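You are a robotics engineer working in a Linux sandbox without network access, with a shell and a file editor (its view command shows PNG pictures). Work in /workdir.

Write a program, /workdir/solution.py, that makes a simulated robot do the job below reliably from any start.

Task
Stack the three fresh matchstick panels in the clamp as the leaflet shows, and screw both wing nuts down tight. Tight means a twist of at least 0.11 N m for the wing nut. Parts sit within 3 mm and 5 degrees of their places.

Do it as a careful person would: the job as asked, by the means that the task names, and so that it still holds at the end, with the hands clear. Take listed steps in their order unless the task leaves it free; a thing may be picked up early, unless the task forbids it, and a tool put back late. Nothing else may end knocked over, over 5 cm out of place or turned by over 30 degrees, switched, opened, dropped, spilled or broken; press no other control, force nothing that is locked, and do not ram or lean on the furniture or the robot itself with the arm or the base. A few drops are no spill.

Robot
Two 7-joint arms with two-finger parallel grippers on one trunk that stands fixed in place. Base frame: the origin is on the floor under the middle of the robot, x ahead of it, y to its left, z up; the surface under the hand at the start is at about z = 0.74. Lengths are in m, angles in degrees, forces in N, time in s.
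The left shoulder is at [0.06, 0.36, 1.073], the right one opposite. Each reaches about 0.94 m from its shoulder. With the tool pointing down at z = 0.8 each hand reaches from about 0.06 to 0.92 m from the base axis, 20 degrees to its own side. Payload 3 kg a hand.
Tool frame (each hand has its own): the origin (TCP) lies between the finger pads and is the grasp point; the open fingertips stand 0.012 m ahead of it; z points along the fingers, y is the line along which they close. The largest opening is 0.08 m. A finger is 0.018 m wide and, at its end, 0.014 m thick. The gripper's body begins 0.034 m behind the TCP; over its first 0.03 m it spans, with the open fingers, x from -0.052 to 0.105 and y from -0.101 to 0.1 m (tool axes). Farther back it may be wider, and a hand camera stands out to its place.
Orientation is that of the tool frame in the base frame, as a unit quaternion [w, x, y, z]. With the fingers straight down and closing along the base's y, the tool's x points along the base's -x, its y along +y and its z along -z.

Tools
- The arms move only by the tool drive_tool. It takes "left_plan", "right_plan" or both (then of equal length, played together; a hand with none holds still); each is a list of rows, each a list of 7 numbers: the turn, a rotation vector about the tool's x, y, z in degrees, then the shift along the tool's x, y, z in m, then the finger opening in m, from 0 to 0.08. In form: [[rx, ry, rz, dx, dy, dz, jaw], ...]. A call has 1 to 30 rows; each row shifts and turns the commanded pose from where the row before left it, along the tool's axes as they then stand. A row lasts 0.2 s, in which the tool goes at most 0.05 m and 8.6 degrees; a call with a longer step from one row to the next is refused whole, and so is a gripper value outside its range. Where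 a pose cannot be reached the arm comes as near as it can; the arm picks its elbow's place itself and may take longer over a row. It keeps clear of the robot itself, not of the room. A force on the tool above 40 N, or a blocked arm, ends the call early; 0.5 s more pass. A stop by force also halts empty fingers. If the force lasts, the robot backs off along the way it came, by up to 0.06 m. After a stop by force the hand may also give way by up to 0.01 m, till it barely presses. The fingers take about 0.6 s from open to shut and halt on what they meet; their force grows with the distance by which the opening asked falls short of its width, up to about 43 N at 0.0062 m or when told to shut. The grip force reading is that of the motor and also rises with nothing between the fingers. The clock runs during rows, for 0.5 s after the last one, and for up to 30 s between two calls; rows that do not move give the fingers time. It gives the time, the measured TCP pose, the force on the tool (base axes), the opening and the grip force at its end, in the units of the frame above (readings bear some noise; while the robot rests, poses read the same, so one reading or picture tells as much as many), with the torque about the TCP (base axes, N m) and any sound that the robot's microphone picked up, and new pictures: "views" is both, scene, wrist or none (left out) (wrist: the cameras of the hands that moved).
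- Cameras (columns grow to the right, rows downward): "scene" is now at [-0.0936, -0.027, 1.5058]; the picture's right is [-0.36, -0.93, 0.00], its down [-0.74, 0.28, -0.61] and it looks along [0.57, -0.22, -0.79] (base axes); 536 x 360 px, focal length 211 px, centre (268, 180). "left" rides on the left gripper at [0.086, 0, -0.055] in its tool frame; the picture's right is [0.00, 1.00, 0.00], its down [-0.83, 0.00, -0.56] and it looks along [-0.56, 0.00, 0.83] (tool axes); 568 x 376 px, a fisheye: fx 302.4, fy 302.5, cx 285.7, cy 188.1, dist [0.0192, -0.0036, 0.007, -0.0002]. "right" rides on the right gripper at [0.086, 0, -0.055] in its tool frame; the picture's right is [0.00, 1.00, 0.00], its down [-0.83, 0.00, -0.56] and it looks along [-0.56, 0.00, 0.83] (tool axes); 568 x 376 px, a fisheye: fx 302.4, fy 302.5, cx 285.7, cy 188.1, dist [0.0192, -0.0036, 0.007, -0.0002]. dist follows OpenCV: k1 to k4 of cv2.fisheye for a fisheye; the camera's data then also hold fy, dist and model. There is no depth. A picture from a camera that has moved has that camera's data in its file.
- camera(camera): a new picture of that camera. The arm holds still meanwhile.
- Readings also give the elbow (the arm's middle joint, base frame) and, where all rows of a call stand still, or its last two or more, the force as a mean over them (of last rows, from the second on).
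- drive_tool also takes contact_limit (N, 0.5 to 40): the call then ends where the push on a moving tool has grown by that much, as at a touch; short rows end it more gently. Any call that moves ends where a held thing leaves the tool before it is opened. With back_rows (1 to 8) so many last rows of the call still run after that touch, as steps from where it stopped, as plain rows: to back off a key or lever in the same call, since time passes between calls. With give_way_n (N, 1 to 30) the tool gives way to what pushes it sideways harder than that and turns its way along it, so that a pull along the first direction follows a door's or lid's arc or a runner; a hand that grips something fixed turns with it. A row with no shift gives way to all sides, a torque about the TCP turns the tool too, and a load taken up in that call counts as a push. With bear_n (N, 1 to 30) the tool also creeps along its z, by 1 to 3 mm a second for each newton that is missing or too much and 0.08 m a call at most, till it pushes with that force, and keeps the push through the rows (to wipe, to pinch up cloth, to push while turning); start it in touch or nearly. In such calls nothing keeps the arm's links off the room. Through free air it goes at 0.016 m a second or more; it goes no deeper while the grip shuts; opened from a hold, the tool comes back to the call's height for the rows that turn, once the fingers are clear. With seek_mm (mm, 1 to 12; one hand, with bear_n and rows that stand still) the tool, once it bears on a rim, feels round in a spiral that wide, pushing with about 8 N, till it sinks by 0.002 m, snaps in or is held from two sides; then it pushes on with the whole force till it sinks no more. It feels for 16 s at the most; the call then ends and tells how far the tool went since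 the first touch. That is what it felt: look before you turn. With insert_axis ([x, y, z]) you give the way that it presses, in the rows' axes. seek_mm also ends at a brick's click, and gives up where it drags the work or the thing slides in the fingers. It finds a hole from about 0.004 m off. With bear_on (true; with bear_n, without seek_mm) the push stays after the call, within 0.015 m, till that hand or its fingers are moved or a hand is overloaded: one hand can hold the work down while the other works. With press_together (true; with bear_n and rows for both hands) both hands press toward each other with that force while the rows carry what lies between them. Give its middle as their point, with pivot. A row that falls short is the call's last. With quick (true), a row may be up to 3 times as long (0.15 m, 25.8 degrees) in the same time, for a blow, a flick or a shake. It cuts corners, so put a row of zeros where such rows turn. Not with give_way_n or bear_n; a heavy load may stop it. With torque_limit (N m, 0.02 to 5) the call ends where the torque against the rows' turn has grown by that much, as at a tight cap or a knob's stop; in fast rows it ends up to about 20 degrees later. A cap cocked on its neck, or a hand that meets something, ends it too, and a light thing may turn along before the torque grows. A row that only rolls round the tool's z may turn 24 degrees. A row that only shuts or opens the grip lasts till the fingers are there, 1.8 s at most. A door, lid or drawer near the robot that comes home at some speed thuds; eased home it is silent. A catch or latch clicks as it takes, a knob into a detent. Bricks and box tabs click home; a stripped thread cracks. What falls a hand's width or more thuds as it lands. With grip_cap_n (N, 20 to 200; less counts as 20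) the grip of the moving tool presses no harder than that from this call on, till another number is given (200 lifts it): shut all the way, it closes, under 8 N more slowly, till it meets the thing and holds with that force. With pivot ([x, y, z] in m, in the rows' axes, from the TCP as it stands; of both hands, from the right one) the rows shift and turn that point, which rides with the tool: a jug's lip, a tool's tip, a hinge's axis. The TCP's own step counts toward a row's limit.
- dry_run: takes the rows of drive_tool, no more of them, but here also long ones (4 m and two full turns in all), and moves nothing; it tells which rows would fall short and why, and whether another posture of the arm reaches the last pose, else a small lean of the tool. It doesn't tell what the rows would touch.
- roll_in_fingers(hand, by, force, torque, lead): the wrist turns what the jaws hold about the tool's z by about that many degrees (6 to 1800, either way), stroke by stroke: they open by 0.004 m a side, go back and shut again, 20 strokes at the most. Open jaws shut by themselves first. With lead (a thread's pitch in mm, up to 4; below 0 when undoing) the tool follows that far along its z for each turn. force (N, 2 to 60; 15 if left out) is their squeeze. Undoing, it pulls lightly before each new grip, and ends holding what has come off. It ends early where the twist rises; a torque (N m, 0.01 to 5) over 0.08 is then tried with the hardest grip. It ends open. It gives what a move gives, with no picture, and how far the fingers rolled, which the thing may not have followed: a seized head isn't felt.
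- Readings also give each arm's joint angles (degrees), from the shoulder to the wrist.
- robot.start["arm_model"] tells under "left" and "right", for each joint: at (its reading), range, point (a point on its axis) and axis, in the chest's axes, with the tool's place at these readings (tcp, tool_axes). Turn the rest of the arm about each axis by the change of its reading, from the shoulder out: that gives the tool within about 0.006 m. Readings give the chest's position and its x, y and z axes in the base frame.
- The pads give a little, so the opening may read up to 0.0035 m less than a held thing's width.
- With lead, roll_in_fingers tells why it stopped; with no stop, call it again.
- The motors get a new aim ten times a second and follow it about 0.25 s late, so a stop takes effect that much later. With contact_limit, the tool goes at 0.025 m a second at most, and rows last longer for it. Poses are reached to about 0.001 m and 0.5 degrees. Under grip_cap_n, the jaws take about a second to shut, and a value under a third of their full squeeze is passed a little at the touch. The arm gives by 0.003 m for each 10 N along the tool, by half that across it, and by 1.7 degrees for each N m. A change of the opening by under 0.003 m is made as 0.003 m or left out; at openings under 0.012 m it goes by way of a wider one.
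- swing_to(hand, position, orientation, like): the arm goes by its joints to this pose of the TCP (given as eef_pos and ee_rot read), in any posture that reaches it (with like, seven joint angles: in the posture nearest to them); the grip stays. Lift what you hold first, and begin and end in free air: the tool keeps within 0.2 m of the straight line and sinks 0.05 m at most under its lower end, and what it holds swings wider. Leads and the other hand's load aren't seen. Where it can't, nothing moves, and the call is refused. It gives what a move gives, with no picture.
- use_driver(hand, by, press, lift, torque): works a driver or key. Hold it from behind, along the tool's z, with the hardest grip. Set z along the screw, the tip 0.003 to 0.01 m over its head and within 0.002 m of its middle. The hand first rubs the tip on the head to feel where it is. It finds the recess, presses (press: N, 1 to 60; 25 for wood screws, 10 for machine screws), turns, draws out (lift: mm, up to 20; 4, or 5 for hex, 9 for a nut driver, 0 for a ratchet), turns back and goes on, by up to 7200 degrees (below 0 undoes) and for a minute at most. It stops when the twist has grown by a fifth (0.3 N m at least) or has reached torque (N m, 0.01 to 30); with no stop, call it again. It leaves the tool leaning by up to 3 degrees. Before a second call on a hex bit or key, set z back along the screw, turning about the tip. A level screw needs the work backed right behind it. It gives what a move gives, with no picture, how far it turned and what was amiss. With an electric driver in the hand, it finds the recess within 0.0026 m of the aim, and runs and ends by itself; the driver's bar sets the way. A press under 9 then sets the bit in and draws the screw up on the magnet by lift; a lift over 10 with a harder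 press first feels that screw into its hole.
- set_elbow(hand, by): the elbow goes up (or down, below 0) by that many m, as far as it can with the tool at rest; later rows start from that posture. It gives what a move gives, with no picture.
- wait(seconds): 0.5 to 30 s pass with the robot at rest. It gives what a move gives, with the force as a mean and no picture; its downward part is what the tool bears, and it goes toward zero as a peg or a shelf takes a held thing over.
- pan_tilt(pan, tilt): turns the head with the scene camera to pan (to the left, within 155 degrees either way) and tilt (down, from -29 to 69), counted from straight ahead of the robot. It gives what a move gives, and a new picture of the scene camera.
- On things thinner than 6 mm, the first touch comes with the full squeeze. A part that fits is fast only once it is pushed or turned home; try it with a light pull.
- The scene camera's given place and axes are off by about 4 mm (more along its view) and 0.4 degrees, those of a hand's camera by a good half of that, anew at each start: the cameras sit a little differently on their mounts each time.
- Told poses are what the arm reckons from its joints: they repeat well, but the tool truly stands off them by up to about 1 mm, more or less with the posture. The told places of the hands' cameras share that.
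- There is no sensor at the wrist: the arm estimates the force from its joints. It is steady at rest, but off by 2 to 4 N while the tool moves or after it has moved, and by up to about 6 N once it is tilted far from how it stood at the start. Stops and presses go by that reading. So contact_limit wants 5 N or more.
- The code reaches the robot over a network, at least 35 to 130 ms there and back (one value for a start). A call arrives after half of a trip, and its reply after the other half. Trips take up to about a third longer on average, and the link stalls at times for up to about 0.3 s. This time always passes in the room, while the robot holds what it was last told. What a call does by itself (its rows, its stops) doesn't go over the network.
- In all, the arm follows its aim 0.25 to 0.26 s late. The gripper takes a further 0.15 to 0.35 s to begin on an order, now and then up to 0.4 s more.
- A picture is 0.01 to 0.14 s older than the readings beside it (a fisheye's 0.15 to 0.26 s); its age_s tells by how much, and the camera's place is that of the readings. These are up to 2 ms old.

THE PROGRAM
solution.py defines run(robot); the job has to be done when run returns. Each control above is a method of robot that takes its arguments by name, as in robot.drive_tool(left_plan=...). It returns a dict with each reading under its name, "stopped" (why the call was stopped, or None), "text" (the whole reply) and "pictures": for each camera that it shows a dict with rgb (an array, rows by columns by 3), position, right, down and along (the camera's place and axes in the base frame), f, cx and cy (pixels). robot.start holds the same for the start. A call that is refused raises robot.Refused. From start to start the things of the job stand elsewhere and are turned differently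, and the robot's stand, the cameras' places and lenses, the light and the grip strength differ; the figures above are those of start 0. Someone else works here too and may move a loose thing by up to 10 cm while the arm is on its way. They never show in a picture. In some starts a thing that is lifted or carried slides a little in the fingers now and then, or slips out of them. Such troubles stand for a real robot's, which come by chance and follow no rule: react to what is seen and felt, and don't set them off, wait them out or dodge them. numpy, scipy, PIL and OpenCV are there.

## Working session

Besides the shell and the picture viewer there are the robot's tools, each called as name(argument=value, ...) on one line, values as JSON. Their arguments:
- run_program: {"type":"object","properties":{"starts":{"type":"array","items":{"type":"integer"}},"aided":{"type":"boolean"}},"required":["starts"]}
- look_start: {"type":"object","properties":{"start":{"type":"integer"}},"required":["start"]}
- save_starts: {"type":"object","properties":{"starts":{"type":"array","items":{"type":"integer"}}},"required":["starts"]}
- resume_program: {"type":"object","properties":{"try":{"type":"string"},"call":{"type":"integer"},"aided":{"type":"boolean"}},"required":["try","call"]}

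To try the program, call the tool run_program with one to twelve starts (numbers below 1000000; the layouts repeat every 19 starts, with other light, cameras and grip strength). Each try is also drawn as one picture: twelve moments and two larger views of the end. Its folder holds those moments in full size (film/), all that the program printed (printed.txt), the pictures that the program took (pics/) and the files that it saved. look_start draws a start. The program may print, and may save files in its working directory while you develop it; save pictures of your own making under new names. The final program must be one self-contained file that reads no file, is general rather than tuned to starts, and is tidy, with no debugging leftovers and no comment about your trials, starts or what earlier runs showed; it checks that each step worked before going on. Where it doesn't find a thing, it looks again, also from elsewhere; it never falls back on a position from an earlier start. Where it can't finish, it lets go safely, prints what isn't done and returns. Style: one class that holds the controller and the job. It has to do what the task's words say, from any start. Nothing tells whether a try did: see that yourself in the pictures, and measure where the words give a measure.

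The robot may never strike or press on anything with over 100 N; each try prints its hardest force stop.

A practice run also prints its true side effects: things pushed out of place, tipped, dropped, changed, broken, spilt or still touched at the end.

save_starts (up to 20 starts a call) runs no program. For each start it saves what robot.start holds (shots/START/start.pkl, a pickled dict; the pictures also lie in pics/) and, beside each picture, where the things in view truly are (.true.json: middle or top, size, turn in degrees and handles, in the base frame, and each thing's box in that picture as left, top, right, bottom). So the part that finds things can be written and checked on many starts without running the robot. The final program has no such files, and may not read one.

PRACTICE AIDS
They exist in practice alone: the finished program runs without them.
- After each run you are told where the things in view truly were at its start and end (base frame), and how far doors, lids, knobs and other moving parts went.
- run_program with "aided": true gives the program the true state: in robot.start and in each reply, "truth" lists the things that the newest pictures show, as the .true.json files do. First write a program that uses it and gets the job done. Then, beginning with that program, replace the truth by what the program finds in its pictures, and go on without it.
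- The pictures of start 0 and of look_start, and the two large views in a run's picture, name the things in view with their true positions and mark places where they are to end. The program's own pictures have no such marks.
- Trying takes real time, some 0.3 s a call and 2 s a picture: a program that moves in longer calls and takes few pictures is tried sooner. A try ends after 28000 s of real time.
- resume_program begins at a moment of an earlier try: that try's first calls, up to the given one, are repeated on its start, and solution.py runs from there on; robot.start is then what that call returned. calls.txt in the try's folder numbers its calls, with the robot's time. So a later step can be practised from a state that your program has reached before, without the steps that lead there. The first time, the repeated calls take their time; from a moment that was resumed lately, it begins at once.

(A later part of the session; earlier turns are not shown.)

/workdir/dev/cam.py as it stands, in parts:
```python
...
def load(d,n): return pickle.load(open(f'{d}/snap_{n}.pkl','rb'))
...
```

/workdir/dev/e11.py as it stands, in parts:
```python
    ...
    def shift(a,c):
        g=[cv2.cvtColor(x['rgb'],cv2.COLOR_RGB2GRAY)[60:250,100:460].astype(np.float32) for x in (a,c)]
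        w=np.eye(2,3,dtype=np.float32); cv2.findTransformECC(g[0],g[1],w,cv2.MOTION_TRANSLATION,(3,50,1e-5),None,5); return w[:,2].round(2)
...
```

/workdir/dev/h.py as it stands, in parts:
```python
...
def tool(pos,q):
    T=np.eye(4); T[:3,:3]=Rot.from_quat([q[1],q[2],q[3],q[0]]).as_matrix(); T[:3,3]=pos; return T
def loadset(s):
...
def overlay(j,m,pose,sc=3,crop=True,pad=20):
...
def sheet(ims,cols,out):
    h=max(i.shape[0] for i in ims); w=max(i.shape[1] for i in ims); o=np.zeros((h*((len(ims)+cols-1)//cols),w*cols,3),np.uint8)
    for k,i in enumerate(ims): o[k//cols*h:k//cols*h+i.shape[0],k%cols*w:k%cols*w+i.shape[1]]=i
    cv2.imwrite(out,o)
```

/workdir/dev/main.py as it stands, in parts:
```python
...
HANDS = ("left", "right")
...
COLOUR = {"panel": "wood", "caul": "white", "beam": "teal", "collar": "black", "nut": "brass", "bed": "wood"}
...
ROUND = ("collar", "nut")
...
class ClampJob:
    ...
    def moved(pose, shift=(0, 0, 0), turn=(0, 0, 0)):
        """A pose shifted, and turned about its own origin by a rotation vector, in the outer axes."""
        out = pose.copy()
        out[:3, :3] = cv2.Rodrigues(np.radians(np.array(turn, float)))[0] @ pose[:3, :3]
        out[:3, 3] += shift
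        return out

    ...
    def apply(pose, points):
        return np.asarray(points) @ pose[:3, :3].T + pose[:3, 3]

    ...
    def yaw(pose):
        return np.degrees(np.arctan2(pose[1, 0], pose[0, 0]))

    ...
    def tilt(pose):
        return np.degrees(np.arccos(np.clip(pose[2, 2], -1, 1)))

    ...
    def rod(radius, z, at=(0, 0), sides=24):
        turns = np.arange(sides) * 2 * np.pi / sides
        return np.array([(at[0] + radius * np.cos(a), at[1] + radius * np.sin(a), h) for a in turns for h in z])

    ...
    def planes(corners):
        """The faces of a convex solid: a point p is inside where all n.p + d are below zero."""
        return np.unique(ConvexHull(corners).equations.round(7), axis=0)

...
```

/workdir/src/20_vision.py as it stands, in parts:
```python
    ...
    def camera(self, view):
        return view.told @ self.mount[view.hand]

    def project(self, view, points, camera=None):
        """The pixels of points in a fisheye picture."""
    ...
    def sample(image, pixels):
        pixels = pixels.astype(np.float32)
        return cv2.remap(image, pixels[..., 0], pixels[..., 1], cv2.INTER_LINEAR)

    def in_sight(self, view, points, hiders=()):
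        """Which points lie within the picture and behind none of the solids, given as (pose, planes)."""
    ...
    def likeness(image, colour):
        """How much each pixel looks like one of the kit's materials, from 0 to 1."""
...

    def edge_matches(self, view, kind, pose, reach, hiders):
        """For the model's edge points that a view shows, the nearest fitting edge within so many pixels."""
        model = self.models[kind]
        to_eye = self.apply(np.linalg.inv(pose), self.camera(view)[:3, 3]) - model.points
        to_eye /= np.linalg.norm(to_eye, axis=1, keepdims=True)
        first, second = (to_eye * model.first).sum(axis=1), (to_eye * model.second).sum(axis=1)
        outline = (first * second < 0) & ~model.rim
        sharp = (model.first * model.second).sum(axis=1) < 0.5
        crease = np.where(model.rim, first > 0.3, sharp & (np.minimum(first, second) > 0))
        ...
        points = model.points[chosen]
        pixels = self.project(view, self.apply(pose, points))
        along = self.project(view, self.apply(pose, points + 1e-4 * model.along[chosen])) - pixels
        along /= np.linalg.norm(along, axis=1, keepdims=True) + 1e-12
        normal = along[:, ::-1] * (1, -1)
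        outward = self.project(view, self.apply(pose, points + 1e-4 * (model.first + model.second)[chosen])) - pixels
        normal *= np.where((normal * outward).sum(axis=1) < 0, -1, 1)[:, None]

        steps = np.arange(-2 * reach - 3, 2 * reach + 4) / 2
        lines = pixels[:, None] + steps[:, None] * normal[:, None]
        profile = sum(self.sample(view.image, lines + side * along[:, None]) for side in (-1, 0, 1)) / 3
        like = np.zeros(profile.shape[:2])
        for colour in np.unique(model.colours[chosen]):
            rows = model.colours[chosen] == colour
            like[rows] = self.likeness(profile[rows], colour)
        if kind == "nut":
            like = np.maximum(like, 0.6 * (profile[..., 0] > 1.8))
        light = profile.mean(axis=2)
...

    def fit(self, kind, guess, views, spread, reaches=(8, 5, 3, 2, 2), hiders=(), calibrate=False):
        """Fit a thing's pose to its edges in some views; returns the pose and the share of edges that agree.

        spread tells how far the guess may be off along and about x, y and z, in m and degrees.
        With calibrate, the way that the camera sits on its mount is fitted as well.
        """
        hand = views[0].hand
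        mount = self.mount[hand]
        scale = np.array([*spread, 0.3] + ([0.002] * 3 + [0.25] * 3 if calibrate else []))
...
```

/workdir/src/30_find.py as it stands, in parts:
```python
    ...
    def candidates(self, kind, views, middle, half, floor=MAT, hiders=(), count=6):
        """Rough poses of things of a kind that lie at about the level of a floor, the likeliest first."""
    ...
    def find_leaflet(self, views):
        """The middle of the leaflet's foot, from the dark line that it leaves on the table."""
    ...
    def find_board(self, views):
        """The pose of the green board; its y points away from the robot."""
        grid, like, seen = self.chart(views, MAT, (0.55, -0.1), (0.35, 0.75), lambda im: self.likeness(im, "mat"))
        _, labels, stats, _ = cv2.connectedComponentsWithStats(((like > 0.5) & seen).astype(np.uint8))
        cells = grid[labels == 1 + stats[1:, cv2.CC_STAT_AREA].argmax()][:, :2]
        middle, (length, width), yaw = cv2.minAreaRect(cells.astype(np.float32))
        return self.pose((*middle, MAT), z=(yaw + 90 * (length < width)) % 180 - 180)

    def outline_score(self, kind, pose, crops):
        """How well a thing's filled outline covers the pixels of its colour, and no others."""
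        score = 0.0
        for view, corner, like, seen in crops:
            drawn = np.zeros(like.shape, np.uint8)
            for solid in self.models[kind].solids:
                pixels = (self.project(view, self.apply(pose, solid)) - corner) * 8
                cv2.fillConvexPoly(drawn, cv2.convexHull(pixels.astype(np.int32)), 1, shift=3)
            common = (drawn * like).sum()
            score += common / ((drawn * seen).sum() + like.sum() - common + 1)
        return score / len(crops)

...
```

```bash
cd /workdir && python3 - <<'EOF'
import re
s=open('src/20_vision.py').read()
a=s.index('    def edge_matches'); b=s.index('        steps = np.arange(-2 * reach - 3')
new='''    def visible_edges(self, view, kind, pose, hiders):
        """The edge points of a thing that a view shows, with their pixels and their outward directions there."""
        model = self.models[kind]
        to_eye = self.apply(np.linalg.inv(pose), self.camera(view)[:3, 3]) - model.points
        to_eye /= np.linalg.norm(to_eye, axis=1, keepdims=True)
        first, second = (to_eye * model.first).sum(axis=1), (to_eye * model.second).sum(axis=1)
        outline = (first * second < 0) & ~model.rim
        sharp = (model.first * model.second).sum(axis=1) < 0.5
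        crease = np.where(model.rim, first > 0.3, sharp & (np.minimum(first, second) > 0))
        chosen = np.flatnonzero(outline | crease)
        own = [(pose, planes) for planes in model.planes] if len(model.planes) > 1 else []
        chosen = chosen[self.in_sight(view, self.apply(pose, model.points[chosen]), [*own, *hiders])]
        points = model.points[chosen]
        pixels, along, outward = self.project(view, self.apply(pose, [
            points, points + 1e-4 * model.along[chosen], points + 1e-4 * (model.first + model.second)[chosen]]))
        along = (along - pixels) / (np.linalg.norm(along - pixels, axis=1, keepdims=True) + 1e-12)
        normal = along[:, ::-1] * (1, -1)
        normal *= np.where((normal * (outward - pixels)).sum(axis=1) < 0, -1, 1)[:, None]
        return SimpleNamespace(view=view, points=points, pixels=pixels, along=along, normal=normal,
                               outline=outline[chosen], colours=model.colours[chosen])

    def edge_matches(self, view, kind, pose, reach, hiders):
        """A thing's visible edge points, each with the nearest fitting edge within so many pixels."""
        edges = self.visible_edges(view, kind, pose, hiders)
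        if len(edges.points) < 5:
            return None
'''
s=s[:a]+new+s[b:]
a=s.index('        lines = pixels[:, None]'); b=s.index('    def fit(')
new='''        lines = edges.pixels[:, None] + steps[:, None] * edges.normal[:, None]
        profile = sum(self.sample(view.image, lines + side * edges.along[:, None]) for side in (-1, 0, 1)) / 3
        like = np.zeros(profile.shape[:2])
        for colour in np.unique(edges.colours):
            like[edges.colours == colour] = self.likeness(profile[edges.colours == colour], colour)
        if kind == "nut":
            like = np.maximum(like, 0.6 * (profile[..., 0] > 1.8))
        light, shiny = profile.mean(axis=2), edges.colours == "steel"
        profile[shiny] = 3 * (profile[shiny] - light[shiny, :, None])
        slope = np.linalg.norm(profile[:, 2:] - profile[:, :-2], axis=2)
        before, here, after = slope[:, 1:-3], slope[:, 2:-2], slope[:, 3:-1]
        inside, outside, steps = like[:, :-6], like[:, 6:], steps[3:-3]
        fits = np.where(edges.outline[:, None], inside * (1 - 0.6 * outside), 0.5 * np.maximum(inside, outside))
        contrast = here / (light[:, 3:-3] + 0.3)
        score = np.sqrt(contrast) * fits * ((here >= before) & (here > after) & (contrast > 0.04))
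        rows, best = np.arange(len(score)), (score * np.exp(-(steps / reach) ** 2)).argmax(axis=1)
        before, here, after = before[rows, best], here[rows, best], after[rows, best]
        offset = steps[best] + np.clip(0.25 * (after - before) / (2 * here - before - after + 1e-9), -0.25, 0.25)
        edges.found = edges.pixels + offset[:, None] * edges.normal
        edges.weight = np.minimum(score[rows, best] / 0.4, 1)
        return edges

'''
s=s[:a]+new+s[b:]
open('src/20_vision.py','w').write(s)

s=open('src/30_find.py').read()
a=s.index('    def outline_score')
s=s[:a]+'''    def close_up(self, kind, place, view, hiders):
        """The part of a picture round a place: the blob of a round part's colour, and its edges by direction."""
        middle, eye = self.project(view, place), self.camera(view)[:3, 3]
        reach = int(0.04 * view.lens["f"] / np.linalg.norm(place - eye))
        corner = np.round(middle).astype(int) - reach
        pixels = corner + np.stack(np.meshgrid(*[np.arange(2 * reach + 1)] * 2), axis=2)
        steps = np.linalg.pinv((self.project(view, place + 1e-3 * np.eye(3)) - middle).T / 1e-3)
        points = place + (pixels - middle) @ steps.T
        seen = self.in_sight(view, points.reshape(-1, 3), hiders).reshape(pixels.shape[:2])
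        image = self.sample(view.image, pixels)
        like = self.likeness(image, COLOUR[kind]) * seen
        count, labels = cv2.connectedComponents(cv2.dilate((like > 0.4).astype(np.uint8), np.ones((3, 3))))
        if count < 2:
            return None
        near = like * np.exp(-(np.linalg.norm(pixels - middle, axis=2) / (0.35 * reach)) ** 2)
        blob = like * (labels == 1 + np.bincount(labels.ravel(), near.ravel())[1:].argmax())
        if kind == "nut":
            like = np.maximum(like, 0.6 * (image[..., 0] > 1.8) * cv2.dilate(blob, np.ones((9, 9))))
        down, right = np.gradient(image, axis=(0, 1)) / (image.mean(axis=2, keepdims=True) + 0.3)
        edges = np.zeros((2, 16, *like.shape), np.float32)
        for k, (cos, sin, _) in enumerate(self.rod(1, [0], sides=16)):
            slope = np.linalg.norm(right * cos + down * sin, axis=2) - np.linalg.norm(down * cos - right * sin, axis=2)
            slope = np.sqrt(np.clip(slope / 0.12, 0, 1))
            inside, outside = (self.sample(like, pixels - corner + side * np.array([cos, sin])) for side in (-2, 2))
            edges[:, k] = slope * np.maximum(inside, outside) * 0.7, slope * inside * (1 - 0.6 * outside)
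        return SimpleNamespace(view=view, corner=corner, seen=seen, blob=blob, edges=edges, eye=eye, steps=steps,
                               middle=(points * blob[..., None]).sum(axis=(0, 1)) / blob.sum())

    def blob_score(self, kind, pose, crop):
        """How well a thing's filled outline covers the blob of its colour, and nothing else."""
        drawn = np.zeros(crop.blob.shape, np.uint8)
        for solid in self.models[kind].solids:
            pixels = (self.project(crop.view, self.apply(pose, solid)) - crop.corner) * 8
            cv2.fillConvexPoly(drawn, cv2.convexHull(pixels.astype(np.int32)), 1, shift=3)
        common = (drawn * crop.blob).sum()
        return common / ((drawn * crop.seen).sum() + crop.blob.sum() - common + 1)

    def edge_score(self, kind, pose, crop, hiders, play):
        """How well a thing's edges lie on those of a picture if it may shift by some pixels, and that shift."""
        edges = self.visible_edges(crop.view, kind, pose, hiders)
        way = np.round(np.arctan2(edges.normal[:, 1], edges.normal[:, 0]) * 8 / np.pi).astype(int) % 16
        shifts = np.array(list(itertools.product(range(-play, play + 1, 2), repeat=2)))
        at = (np.round(edges.pixels - crop.corner).astype(int) + shifts[:, None]).clip(0, len(crop.blob) - 1)
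        scores = crop.edges[edges.outline.astype(int), way, at[..., 1], at[..., 0]].sum(axis=1) / (len(way) + 15)
        return scores.max(), crop.steps @ shifts[scores.argmax()]

    def orient(self, kind, place, views, hiders=()):
        """The pose of a collar or nut that lies near a place, any way up, and how well it fits."""
        crops = [self.close_up(kind, place, view, hiders) for view in views
                 if self.in_sight(view, place[None], hiders)[0]]
        crops = [crop for crop in crops if crop]
        if not crops:
            return None, 0.0
        rays = [crop.middle - crop.eye for crop in crops]
        across = [np.eye(3) - np.outer(ray, ray) / (ray @ ray) for ray in rays] + [np.diag((0, 0, 0.01))]
        ends = [crop.middle for crop in crops] + [place]
        middle = np.linalg.solve(sum(across), sum(matrix @ end for matrix, end in zip(across, ends)))
        ranked = []
        for turn in self.lies[kind]:
            pose = self.pose(middle) @ turn
            scores, shifts = zip(*[self.edge_score(kind, pose, crop, hiders, len(crop.blob) // 20 * 2) for crop in crops])
            ranked.append((np.mean(scores), self.moved(pose, np.mean(shifts, axis=0))))
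        ranked.sort(key=lambda entry: -entry[0])
        best = None, 0.0
        self.log = []
        for r0, pose in ranked[:8]:
            pose, sh = self.fit(kind, pose, [crop.view for crop in crops], (0.004,) * 3 + (10,) * 3, (5, 3, 2, 2), hiders)
            e = np.mean([self.edge_score(kind, pose, crop, hiders, 0)[0] for crop in crops])
            b = np.mean([self.blob_score(kind, pose, crop) for crop in crops])
            self.log.append((r0, sh, e, b, pose))
            score = e + 0.5 * b
            if score > best[1]:
                best = pose, score
        return best

    def ways_to_lie(self, kind):
        """Turns that cover the ways a round part can lie, with the middle of its outline at the origin."""
        spins = range(0, 180, 20) if kind == "nut" else [0]
        turns = [self.pose(z=yaw) for yaw in (range(0, 180, 12) if kind == "nut" else [0])]
        for lean in (25, 55, 90, 125, 155) if kind == "nut" else (25, 55, 90):
            for heading in np.arange(0, 360, 20 / np.sin(np.radians(lean))):
                turns += [self.pose(x=lean, z=heading) @ self.pose(z=spin) for spin in spins]
        return [turn @ self.pose((0, 0, 0.0025 * (kind == "nut"))) for turn in turns]
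'''
open('src/30_find.py','w').write(s)
EOF
cat > dev/t8.py <<'EOF'
from h import *
ims=[]; LOG=[]
for s in map(int,sys.argv[2:]):
    j,V,things=loadset(s); S=[v for v in V if v.tag=='survey']; bed=[p for k,p,t in things if k=='bed'][0]
    for h in HANDS: j.fit('bed',bed,[v for v in V if v.hand==h and v.tag in('bed','survey')],(.005,.005,.0005,.1,.1,2),reaches=(12,8,5,3,2,2),calibrate=True)
    j.board=j.find_board(S); L=j.find_leaflet(S)
    wedge=np.array([(x,y,z) for y in(-.22,.22) for x,z in((-.003,0),(.196,0),(.0965,.275))]); H=[(L,j.planes(wedge))]+[(bed,p) for p in j.models['bed'].planes[:1]]
    def near(k,p): return min([(np.linalg.norm((p-q)[:2,3]),i) for i,(kk,q,t) in enumerate(things) if kk==k])
    def desc(k,p,i):
        q,t=things[i][1:]; tl=j.tilt(p); tt=t['tilt']
        if k=='collar': tl=min(tl,180-tl); tt=tt%180
        return '%.1f z%.1f t%.0f'%(np.linalg.norm((p-q)[:2,3])*1e3,(p-q)[2,3]*1e3,tl-tt)+(' y%.0f'%((j.yaw(p)-j.yaw(q)+90)%180-90) if k=='nut' else '')+('L' if tt>5 else '')
    print(s,end=' '); t0=time.time()
    for k in ROUND:
        for a,p in j.candidates(k,S,j.board[:2,3]+(0.03,0),(0.3,0.55),hiders=H[:1],count=4):
            d,i=near(k,p)
            if d>0.012: continue
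            vs=sorted([v for v in V if v.tag.startswith('near') and k in v.tag],key=lambda v:np.linalg.norm(v.tool[:3,3]-p[:3,3]-[-.02,0,.13]))[:2]
            P2,sc2=j.orient(k,p[:3,3],vs,H); LOG.append((s,k,things[i],j.log))
            print('|',k[0],'%.2f'%sc2,desc(k,P2,i),end=' ')
            j.fit(k,P2,vs,(1e-4,)*3+(.1,)*3,(3,),H); ims.append(overlay(j,j.dbg[0][0],P2,200,pad=8))
    print(' %.0fs'%(time.time()-t0))
sheet(ims,9,f'dev/{sys.argv[1]}.png'); pickle.dump(LOG,open(f'/tmp/log_{sys.argv[1]}.pkl','wb'))
EOF
export OMP_NUM_THREADS=1 OPENBLAS_NUM_THREADS=1; python3 dev/t8.py a 0 1 2 3 4 5 6 7 8 > /tmp/a.txt 2>&1 & sleep 2; python3 dev/t8.py b 9 10 11 12 13 14 15 16 17 > /tmp/b.txt 2>&1; wait; cat /tmp/a.txt /tmp/b.txt
```

```text
0 | c 1.24 1.6 z1.9 t2 | c 0.94 1.4 z1.0 t1 | n 0.96 1.3 z2.2 t-1 y4L | n 0.71 2.9 z-4.9 t1 y0  6s
1 | c 0.98 1.3 z-0.6 t8 | c 0.90 1.5 z3.0 t3 | n 0.89 0.6 z0.9 t1 y1L | n 1.03 0.4 z-0.4 t2 y0  5s
2 | c 0.95 3.6 z2.1 t1 | c 0.92 3.1 z1.3 t0 | n 0.96 0.8 z-1.7 t1 y1 | n 0.81 2.5 z0.5 t0 y1  5s
3 | c 1.00 0.4 z-0.2 t2 | c 0.98 1.8 z-1.4 t1 | n 0.71 1.1 z-0.5 t3 y1 | n 0.98 1.1 z-0.2 t1 y-0  5s
4 | c 0.91 1.3 z2.0 t6 | c 0.73 0.2 z-0.8 t0 | n 0.79 0.9 z0.8 t2 y1 | n 1.00 0.5 z-1.0 t1 y-0  5s
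5 | c 1.01 0.9 z-1.5 t1 | c 0.99 1.4 z0.1 t6 | n 0.87 0.3 z-0.6 t0 y-0 | n 0.94 1.6 z-2.9 t2 y-0  5s
6 | c 1.18 0.8 z-0.2 t1 | c 0.96 1.6 z0.9 t4 | n 0.78 0.9 z1.3 t2 y1L | n 0.99 1.6 z1.9 t3 y1  5s
7 | c 0.79 2.5 z2.8 t8 | c 0.93 1.1 z0.1 t0 | n 0.69 0.9 z-2.7 t1 y0 | n 0.92 2.1 z5.3 t2 y0  5s
8 | c 0.75 2.2 z-2.3 t1 | c 0.91 2.7 z3.1 t3 | n 0.68 1.7 z-2.1 t2 y-0 | n 0.79 1.6 z-0.8 t2 y-1  5s
9 | c 0.91 0.9 z1.6 t1 | c 0.90 1.5 z-0.7 t14 | n 1.04 1.5 z1.8 t2 y0 | n 0.85 1.1 z2.5 t2 y-2L  5s
10 | c 0.75 0.6 z-2.0 t2 | c 0.89 1.5 z-1.5 t2 | n 0.94 0.9 z2.6 t1 y-0 | n 0.98 0.8 z0.8 t1 y-0L  5s
11 | c 0.89 0.8 z0.9 t4 | c 0.91 1.0 z-0.3 t1 | n 0.90 2.8 z-2.3 t2 y-0 | n 0.75 4.0 z5.6 t2 y1  5s
12 | c 0.86 0.7 z-3.0 t0 | c 1.00 2.2 z-1.3 t8 | n 0.97 13.4 z8.3 t-7 y3L | n 0.83 3.2 z3.4 t2 y1  4s
13 | c 1.13 2.2 z-3.0 t1 | c 1.01 0.2 z-0.9 t0 | n 0.75 0.3 z-0.8 t2 y1 | n 0.59 1.1 z0.7 t1 y-0  5s
14 | c 0.78 0.2 z-0.2 t2 | c 0.86 0.8 z0.5 t5 | n 0.96 1.7 z-3.8 t2 y1 | n 1.05 1.0 z-2.2 t1 y-0  5s
15 | c 0.86 2.7 z1.4 t4 | c 1.01 3.5 z-4.0 t9 | n 0.73 1.5 z-3.3 t2 y0 | n 0.95 1.3 z4.0 t5 y-5  5s
16 | c 0.96 1.1 z1.0 t1 | c 0.99 1.4 z-1.9 t3 | n 0.70 0.9 z-0.9 t1 y0 | n 0.88 0.1 z-0.4 t1 y0  5s
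17 | c 0.76 0.3 z0.3 t1 | c 0.95 1.1 z-1.8 t1 | n 0.75 0.7 z1.4 t1 y1 | n 0.82 0.8 z0.4 t3 y1  5s
```

View /workdir/dev/b.png

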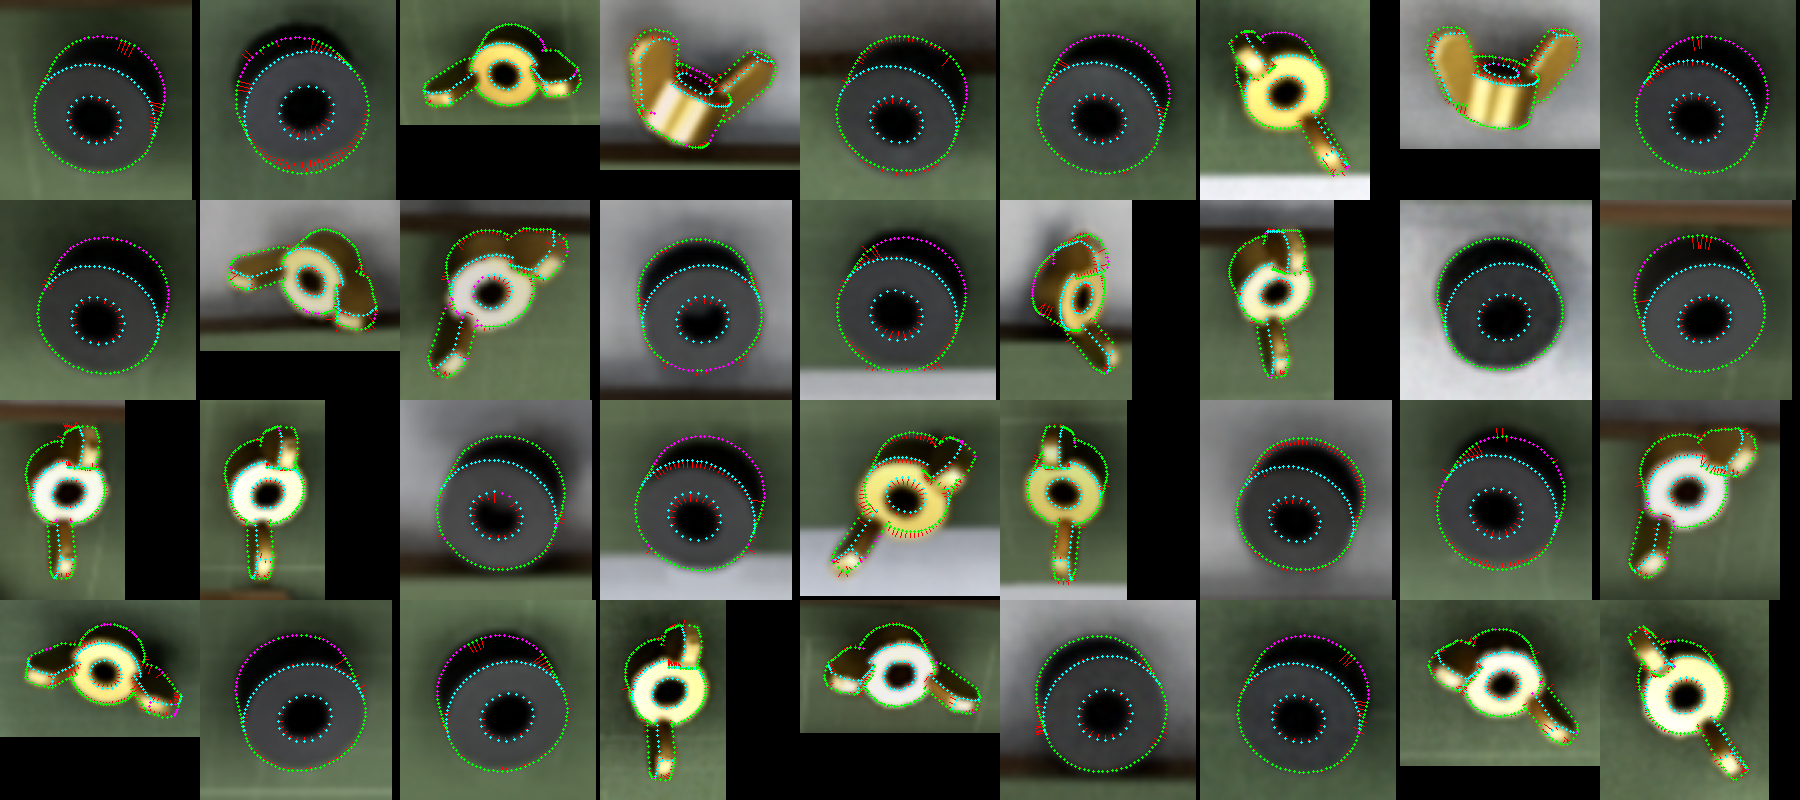

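```bash
cd /workdir && cat dev/e10.py | head -60; cat dev/e8.py; python3 - <<'EOF'
import pickle,numpy as np
np.set_printoptions(suppress=True,precision=3,linewidth=200)
d=pickle.load(open('data/0.pkl','rb'))
import glob
s=pickle.load(open(glob.glob('shots/*/start.pkl')[0],'rb'))
print([k for k in s.keys()])
m=s['arm_model']['right']; print(type(m), m if not isinstance(m,dict) else {k:v for k,v in m.items()})
for k in range(18):
    d=pickle.load(open(f'data/{k}.pkl','rb')); print(k,[t['centre'][:2] for t in d['start']['truth'] if t['name']=='clamp bed'],end='; ')
EOF
```

```text
def run(robot):
    b=B(robot); b.quiet=True
    T={}
    def note(tr):
        for t in tr: T[(t['name'],round(t['centre'][0],2),round(t['centre'][1],2))]=t
    note(robot.start['truth'])
    bed=np.array([t for t in T.values() if t['name']=='clamp bed'][0]['centre'])
    views=[]
    def snap(h,tag):
        r=robot.camera(camera=h); note(r['truth'])
        views.append(dict(tag=tag,hand=h,pic=r['pictures'][h],pos=b.st[h+'_eef_pos'],rot=b.st[h+'_ee_rot'],jaw=b.st[h+'_gripper_width'],truth=r['truth'],q=b.st[h+'_joint angles']))
    PARK={'left':[0.35,0.5,1.06],'right':[0.35,-0.55,1.06]}
    def cam(p,R): return np.array(p)-R@CAM
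    Rs=Ry(24)@DOWN
    def side(y): return 'left' if y>bed[1]+0.1 else 'right'
    b.go('left',PARK['left'])
    for h,dx,dy in [('right',-0.13,-0.3),('right',0.03,-0.3),('right',0.03,0),('right',-0.13,0),('left',-0.13,0.3),('left',0.03,0.3)]:
        if h=='left' and dx<0: b.go('right',PARK['right'],DOWN)
        b.go(h,cam([bed[0]+dx,bed[1]+dy,1.11],Rs),Rs); snap(h,'survey')
    for h,sg in (('left',-1),('right',1)):
        for yaw in (0,90,180):
            R=Rz(sg*yaw)@DOWN
            if yaw==180: b.go(h,R=Rz(sg*135)@DOWN)
            b.go(h,np.array([bed[0],bed[1],0.91])+R[:,0]*0.02,R); snap(h,'bed')
        b.go(h,[bed[0],bed[1],0.95],Rz(sg*90)@DOWN); b.go(h,R=DOWN)
        for t in list(T.values()):
            if t['name'] in('collar','wing nut','clamp beam') and side(t['centre'][1])==h:
                c=np.array(t['centre'])
                for dy in (-0.05,0.05):
                    b.go(h,[c[0]-0.02,c[1]+dy,0.89],DOWN); snap(h,'near '+t['name'])
        R=Rz(sg*90)@DOWN
        b.go(h,[bed[0]-0.015,bed[1]+(0.235 if h=='left' else -0.24),0.89],R); snap(h,'slabs')
        b.go(h,PARK[h],DOWN)
    pickle.dump(dict(views=views,start=robot.start),open('data.pkl','wb'))
def run(robot):
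    b=B(robot); b.jaw['right']=0.0; h='right'; b.quiet=True
    def yaw():
        p,R=b.pose(h); return np.degrees(np.arctan2(-R[1,0],-R[0,0]))
    def sh(t):
        p,R=b.pose(h); print(t,np.round(p,4),'yaw %.1f'%yaw(),'F',b.st[h+'_wrist_force'],'T',b.st[h+'_torque'],b.st[h+'_gripper_width'],(b.st['stopped'] or '')[:70],[t['centre'][2] for t in b.st['truth'] if t['name']=='wing nut'][-1:])
    for k in range(12):
        y=yaw()%360
        if y>270: y-=360
        while y>5:
            b.st=robot.drive_tool(right_plan=[[0,0,10,0,0,0.000035,0]]*3,torque_limit=0.3); b.aim[h]=b.pose(h); sh('turn'); y-=30
            if b.st['stopped']: break
        if b.st['stopped']: break
        b.go(h,jaw=0.056,tag='open')
        b.st=robot.drive_tool(right_plan=[[0,0,-22.5,0,0,0,0.056]]*8); b.aim[h]=b.pose(h); sh('back')
        b.go(h,jaw=0.0,tag='grip')
    b.st=robot.wait(seconds=1); sh('wait')
    b.snap(h,'t'); b.tell('wing nut')
['stopped', 'text', 'clock', 'left_eef_pos', 'left_ee_rot', 'left_wrist_force', 'left_torque', 'left_gripper_width', 'left_finger_force', 'left_joint angles', 'left_elbow', 'right_eef_pos', 'right_ee_rot', 'right_wrist_force', 'right_torque', 'right_gripper_width', 'right_finger_force', 'right_joint angles', 'right_elbow', 'chest position', 'chest axes', 'head pan, tilt', 'pictures', 'arm_model']
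<class 'dict'> {'at': [6.02, 5.28, 3.08, 113.23, -0.32, 61.47, 9.26], 'range': [[-164.0, 164.0], [-99.0, 99.0], [-164.0, 164.0], [6.0, 174.0], [-164.0, 164.0], [-33.0, 179.0], [-209.0, 119.0]], 'point': [[0.06, -0.36, 0.0], [0.06, -0.36, 0.0], [0.0889, -0.3569, 0.3147], [0.17, -0.3439, 0.3071], [0.542, -0.2839, 0.1964], [0.542, -0.2839, 0.1964], [0.629, -0.2697, 0.0894]], 'axis': [[0.0, 0.0, 1.0], [-0.1049, 0.9945, 0.0], [0.0915, 0.0096, 0.9958], [-0.158, 0.9874, 0.0049], [0.8674, 0.1412, -0.4771], [-0.1607, 0.987, 0.0], [0.0006, 0.0001, -1.0]], 'slides': [False, False, False, False, False, False, False], 'tcp': [0.629, -0.2697, -0.0106], 'tool_axes': [[-1.0, 0.0003, -0.0006], [0.0003, 1.0, 0.0001], [0.0006, 0.0001, -1.0]]}
0 [[0.539, -0.17]]; 1 [[0.589, -0.12]]; 2 [[0.589, -0.07]]; 3 [[0.489, -0.17]]; 4 [[0.589, -0.22]]; 5 [[0.489, -0.07]]; 6 [[0.589, -0.07]]; 7 [[0.589, -0.07]]; 8 [[0.489, -0.07]]; 9 [[0.489, -0.17]]; 10 [[0.489, -0.12]]; 11 [[0.489, -0.22]]; 12 [[0.539, -0.17]]; 13 [[0.589, -0.07]]; 14 [[0.489, -0.12]]; 15 [[0.589, -0.12]]; 16 [[0.589, -0.07]]; 17 [[0.489, -0.22]]; 
```

```bash
cd /workdir && cat dev/e9.py | head -30; cut -c1-130 runs/012_start0/printed.txt | head -50; cat dev/e7.py
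```

```text
def run(robot):
    b=B(robot); b.jaw['right']=0.0; h='right'; b.quiet=True
    def yaw():
        p,R=b.pose(h); return np.degrees(np.arctan2(-R[1,0],-R[0,0]))
    def sh(t):
        p,R=b.pose(h); print(t,np.round(p,4),'yaw %.1f'%yaw(),'F',b.st[h+'_wrist_force'],'Tz',b.st[h+'_torque'][2],b.st[h+'_gripper_width'],(b.st['stopped'] or '')[:70],[(t['centre'][2],t['yaw']) for t in b.st['truth'] if t['name']=='wing nut'][-1:],[k for k in b.st if 'sound' in k or 'hear' in k])
    b.go(h,jaw=0.056); b.go(h,[0.5392,-0.0975,0.8415+0.0145],Rz(34)@DOWN); b.go(h,jaw=0,grip_cap_n=200); sh('grip')
    for k in range(26):
        b.st=robot.drive_tool(right_plan=[[0,0,2 if k<12 else 4,0,0,0.0,0]]); sh('turn')
        if b.st['stopped']: break
    b.aim[h]=b.pose(h)
    b.go(h,jaw=0.056); sh('open')
    b.snap(h,'t'); b.tell('wing nut')
grip [ 0.539  -0.0976  0.8563] yaw 34.2 F [0.0, -1.7, 2.1] Tz 0.03 0.017  [(0.852, 34.0)] []
turn [ 0.539  -0.0976  0.8563] yaw 32.4 F [-0.9, -1.5, 2.8] Tz 0.14 0.0168  [(0.852, 34.0)] []
turn [ 0.539  -0.0976  0.8563] yaw 30.4 F [-0.5, -0.4, 2.1] Tz 0.07 0.0168  [(0.852, 34.0)] []
turn [ 0.539  -0.0976  0.8563] yaw 28.4 F [-0.3, -1.2, 1.1] Tz 0.1 0.0168  [(0.852, 33.0)] []
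turn [ 0.539  -0.0976  0.8563] yaw 26.2 F [-0.8, -2.8, 2.0] Tz -0.07 0.0168  [(0.852, 33.0)] []
turn [ 0.539  -0.0976  0.8563] yaw 24.1 F [0.5, 0.0, 2.9] Tz -0.01 0.0166  [(0.852, 33.0)] []
turn [ 0.539  -0.0976  0.8563] yaw 22.0 F [-0.4, -0.5, 1.5] Tz 0.04 0.0166  [(0.852, 33.0)] []
turn [ 0.5391 -0.0976  0.8563] yaw 20.0 F [-0.8, -0.6, 1.9] Tz -0.05 0.0164  [(0.852, 33.0)] []
turn [ 0.5391 -0.0976  0.8563] yaw 17.9 F [-0.4, -0.9, 2.6] Tz -0.04 0.0162  [(0.852, 33.0)] []
turn [ 0.5391 -0.0976  0.8563] yaw 16.1 F [-0.8, -3.2, 3.3] Tz -0.09 0.016  [(0.852, 33.0)] []
turn [ 0.5391 -0.0976  0.8563] yaw 14.1 F [0.6, -0.8, 3.1] Tz -0.01 0.016  [(0.852, 33.0)] []
turn [ 0.5391 -0.0976  0.8563] yaw 12.4 F [-2.2, -0.6, 1.3] Tz 0.04 0.016  [(0.852, 33.0)] []
turn [ 0.5391 -0.0976  0.8563] yaw 10.4 F [0.1, -1.0, 2.5] Tz 0.13 0.016  [(0.852, 33.0)] []
turn [ 0.5391 -0.0976  0.8563] yaw 6.7 F [-0.7, -1.3, 3.1] Tz 0.12 0.016  [(0.852, 30.0)] []
turn [ 0.539  -0.0976  0.8562] yaw 2.6 F [1.5, -2.0, 2.7] Tz 0.15 0.016  [(0.852, 26.0)] []
turn [ 0.539  -0.0976  0.8562] yaw -1.4 F [-1.0, -1.9, 2.1] Tz 0.29 0.016  [(0.852, 23.0)] []
turn [ 0.539  -0.0976  0.8562] yaw -5.4 F [2.1, -2.0, 3.8] Tz 0.24 0.016  [(0.852, 20.0)] []
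turn [ 0.539  -0.0976  0.8562] yaw -9.4 F [-0.8, -1.1, 3.2] Tz 0.32 0.016  [(0.852, 16.0)] []
turn [ 0.539  -0.0976  0.8562] yaw -13.4 F [-1.2, -0.8, 1.9] Tz 0.34 0.016  [(0.852, 13.0)] []
turn [ 0.5388 -0.0976  0.8562] yaw -17.2 F [0.2, -1.2, 0.0] Tz 0.25 0.0162  [(0.852, 12.0)] []
turn [ 0.5388 -0.0976  0.8562] yaw -21.3 F [1.2, 0.0, 0.5] Tz 0.3 0.0166  [(0.852, 12.0)] []
turn [ 0.5389 -0.0976  0.8561] yaw -25.0 F [-0.9, -0.9, 2.8] Tz 0.51 0.0166  [(0.852, 9.0)] []
turn [ 0.5389 -0.0976  0.8561] yaw -29.1 F [0.3, -0.4, 1.6] Tz 0.52 0.0166  [(0.852, 6.0)] []
turn [ 0.5389 -0.0976  0.8561] yaw -32.9 F [0.8, 0.3, 1.5] Tz 0.42 0.0168  [(0.852, 2.0)] []
turn [ 0.5389 -0.0976  0.8561] yaw -37.0 F [0.8, -1.0, 2.7] Tz 0.53 0.0168  [(0.852, -2.0)] []
turn [ 0.5389 -0.0976  0.8561] yaw -40.6 F [0.2, -2.6, 2.3] Tz 0.68 0.0168  [(0.852, -5.0)] []
turn [ 0.5389 -0.0976  0.8561] yaw -44.5 F [-0.1, -1.0, 0.9] Tz 0.78 0.0168  [(0.852, -8.0)] []
open [ 0.539  -0.0976  0.8561] yaw -46.2 F [0.1, -2.1, 0.4] Tz 0.0 0.056  [(0.852, -9.0)] []
   truth wing nut [0.345, -0.172, 0.748] 90.0 125
   truth wing nut [0.54, -0.098, 0.852] -9.0 0
def run(robot):
    b=B(robot); b.jaw['right']=0.0
    bed=np.array([0.5393,-0.1697]); h='right'
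    R=Rz(180)@DOWN
    top=np.array([bed[0],bed[1]+0.072,0.858+0.0145])
    b.rel(h,[0,0,0.02]); b.go(h,top+[0,0,0.02],R); b.go(h,top); b.settle(h,top,R)
    for i in range(8):
        b.rel(h,[0,0,-0.001],tag='down')
        if b.st[h+'_wrist_force'][2]>7: break
    b.snap(h,'on'); b.tell('wing nut')
    for k in range(2):
        for i in range(3):
            b.st=robot.drive_tool(right_plan=[[0,0,20,0,0,0,0]]*3,bear_n=6,torque_limit=0.3); b.aim[h]=b.pose(h); b.show(h,'turn'); print(b.st['stopped'])
        print(b.st['text'].split('left_eef')[0][:400])
        b.snap(h,f't{k}'); b.tell('wing nut')
        b.go(h,jaw=0.056,tag='open'); b.snap(h,f'o{k}'); b.tell('wing nut')
        b.st=robot.drive_tool(right_plan=[[0,0,-22.5,0,0,0,0.056]]*8); b.aim[h]=b.pose(h); b.show(h,'back')
        b.go(h,jaw=0.0,tag='grip')
```

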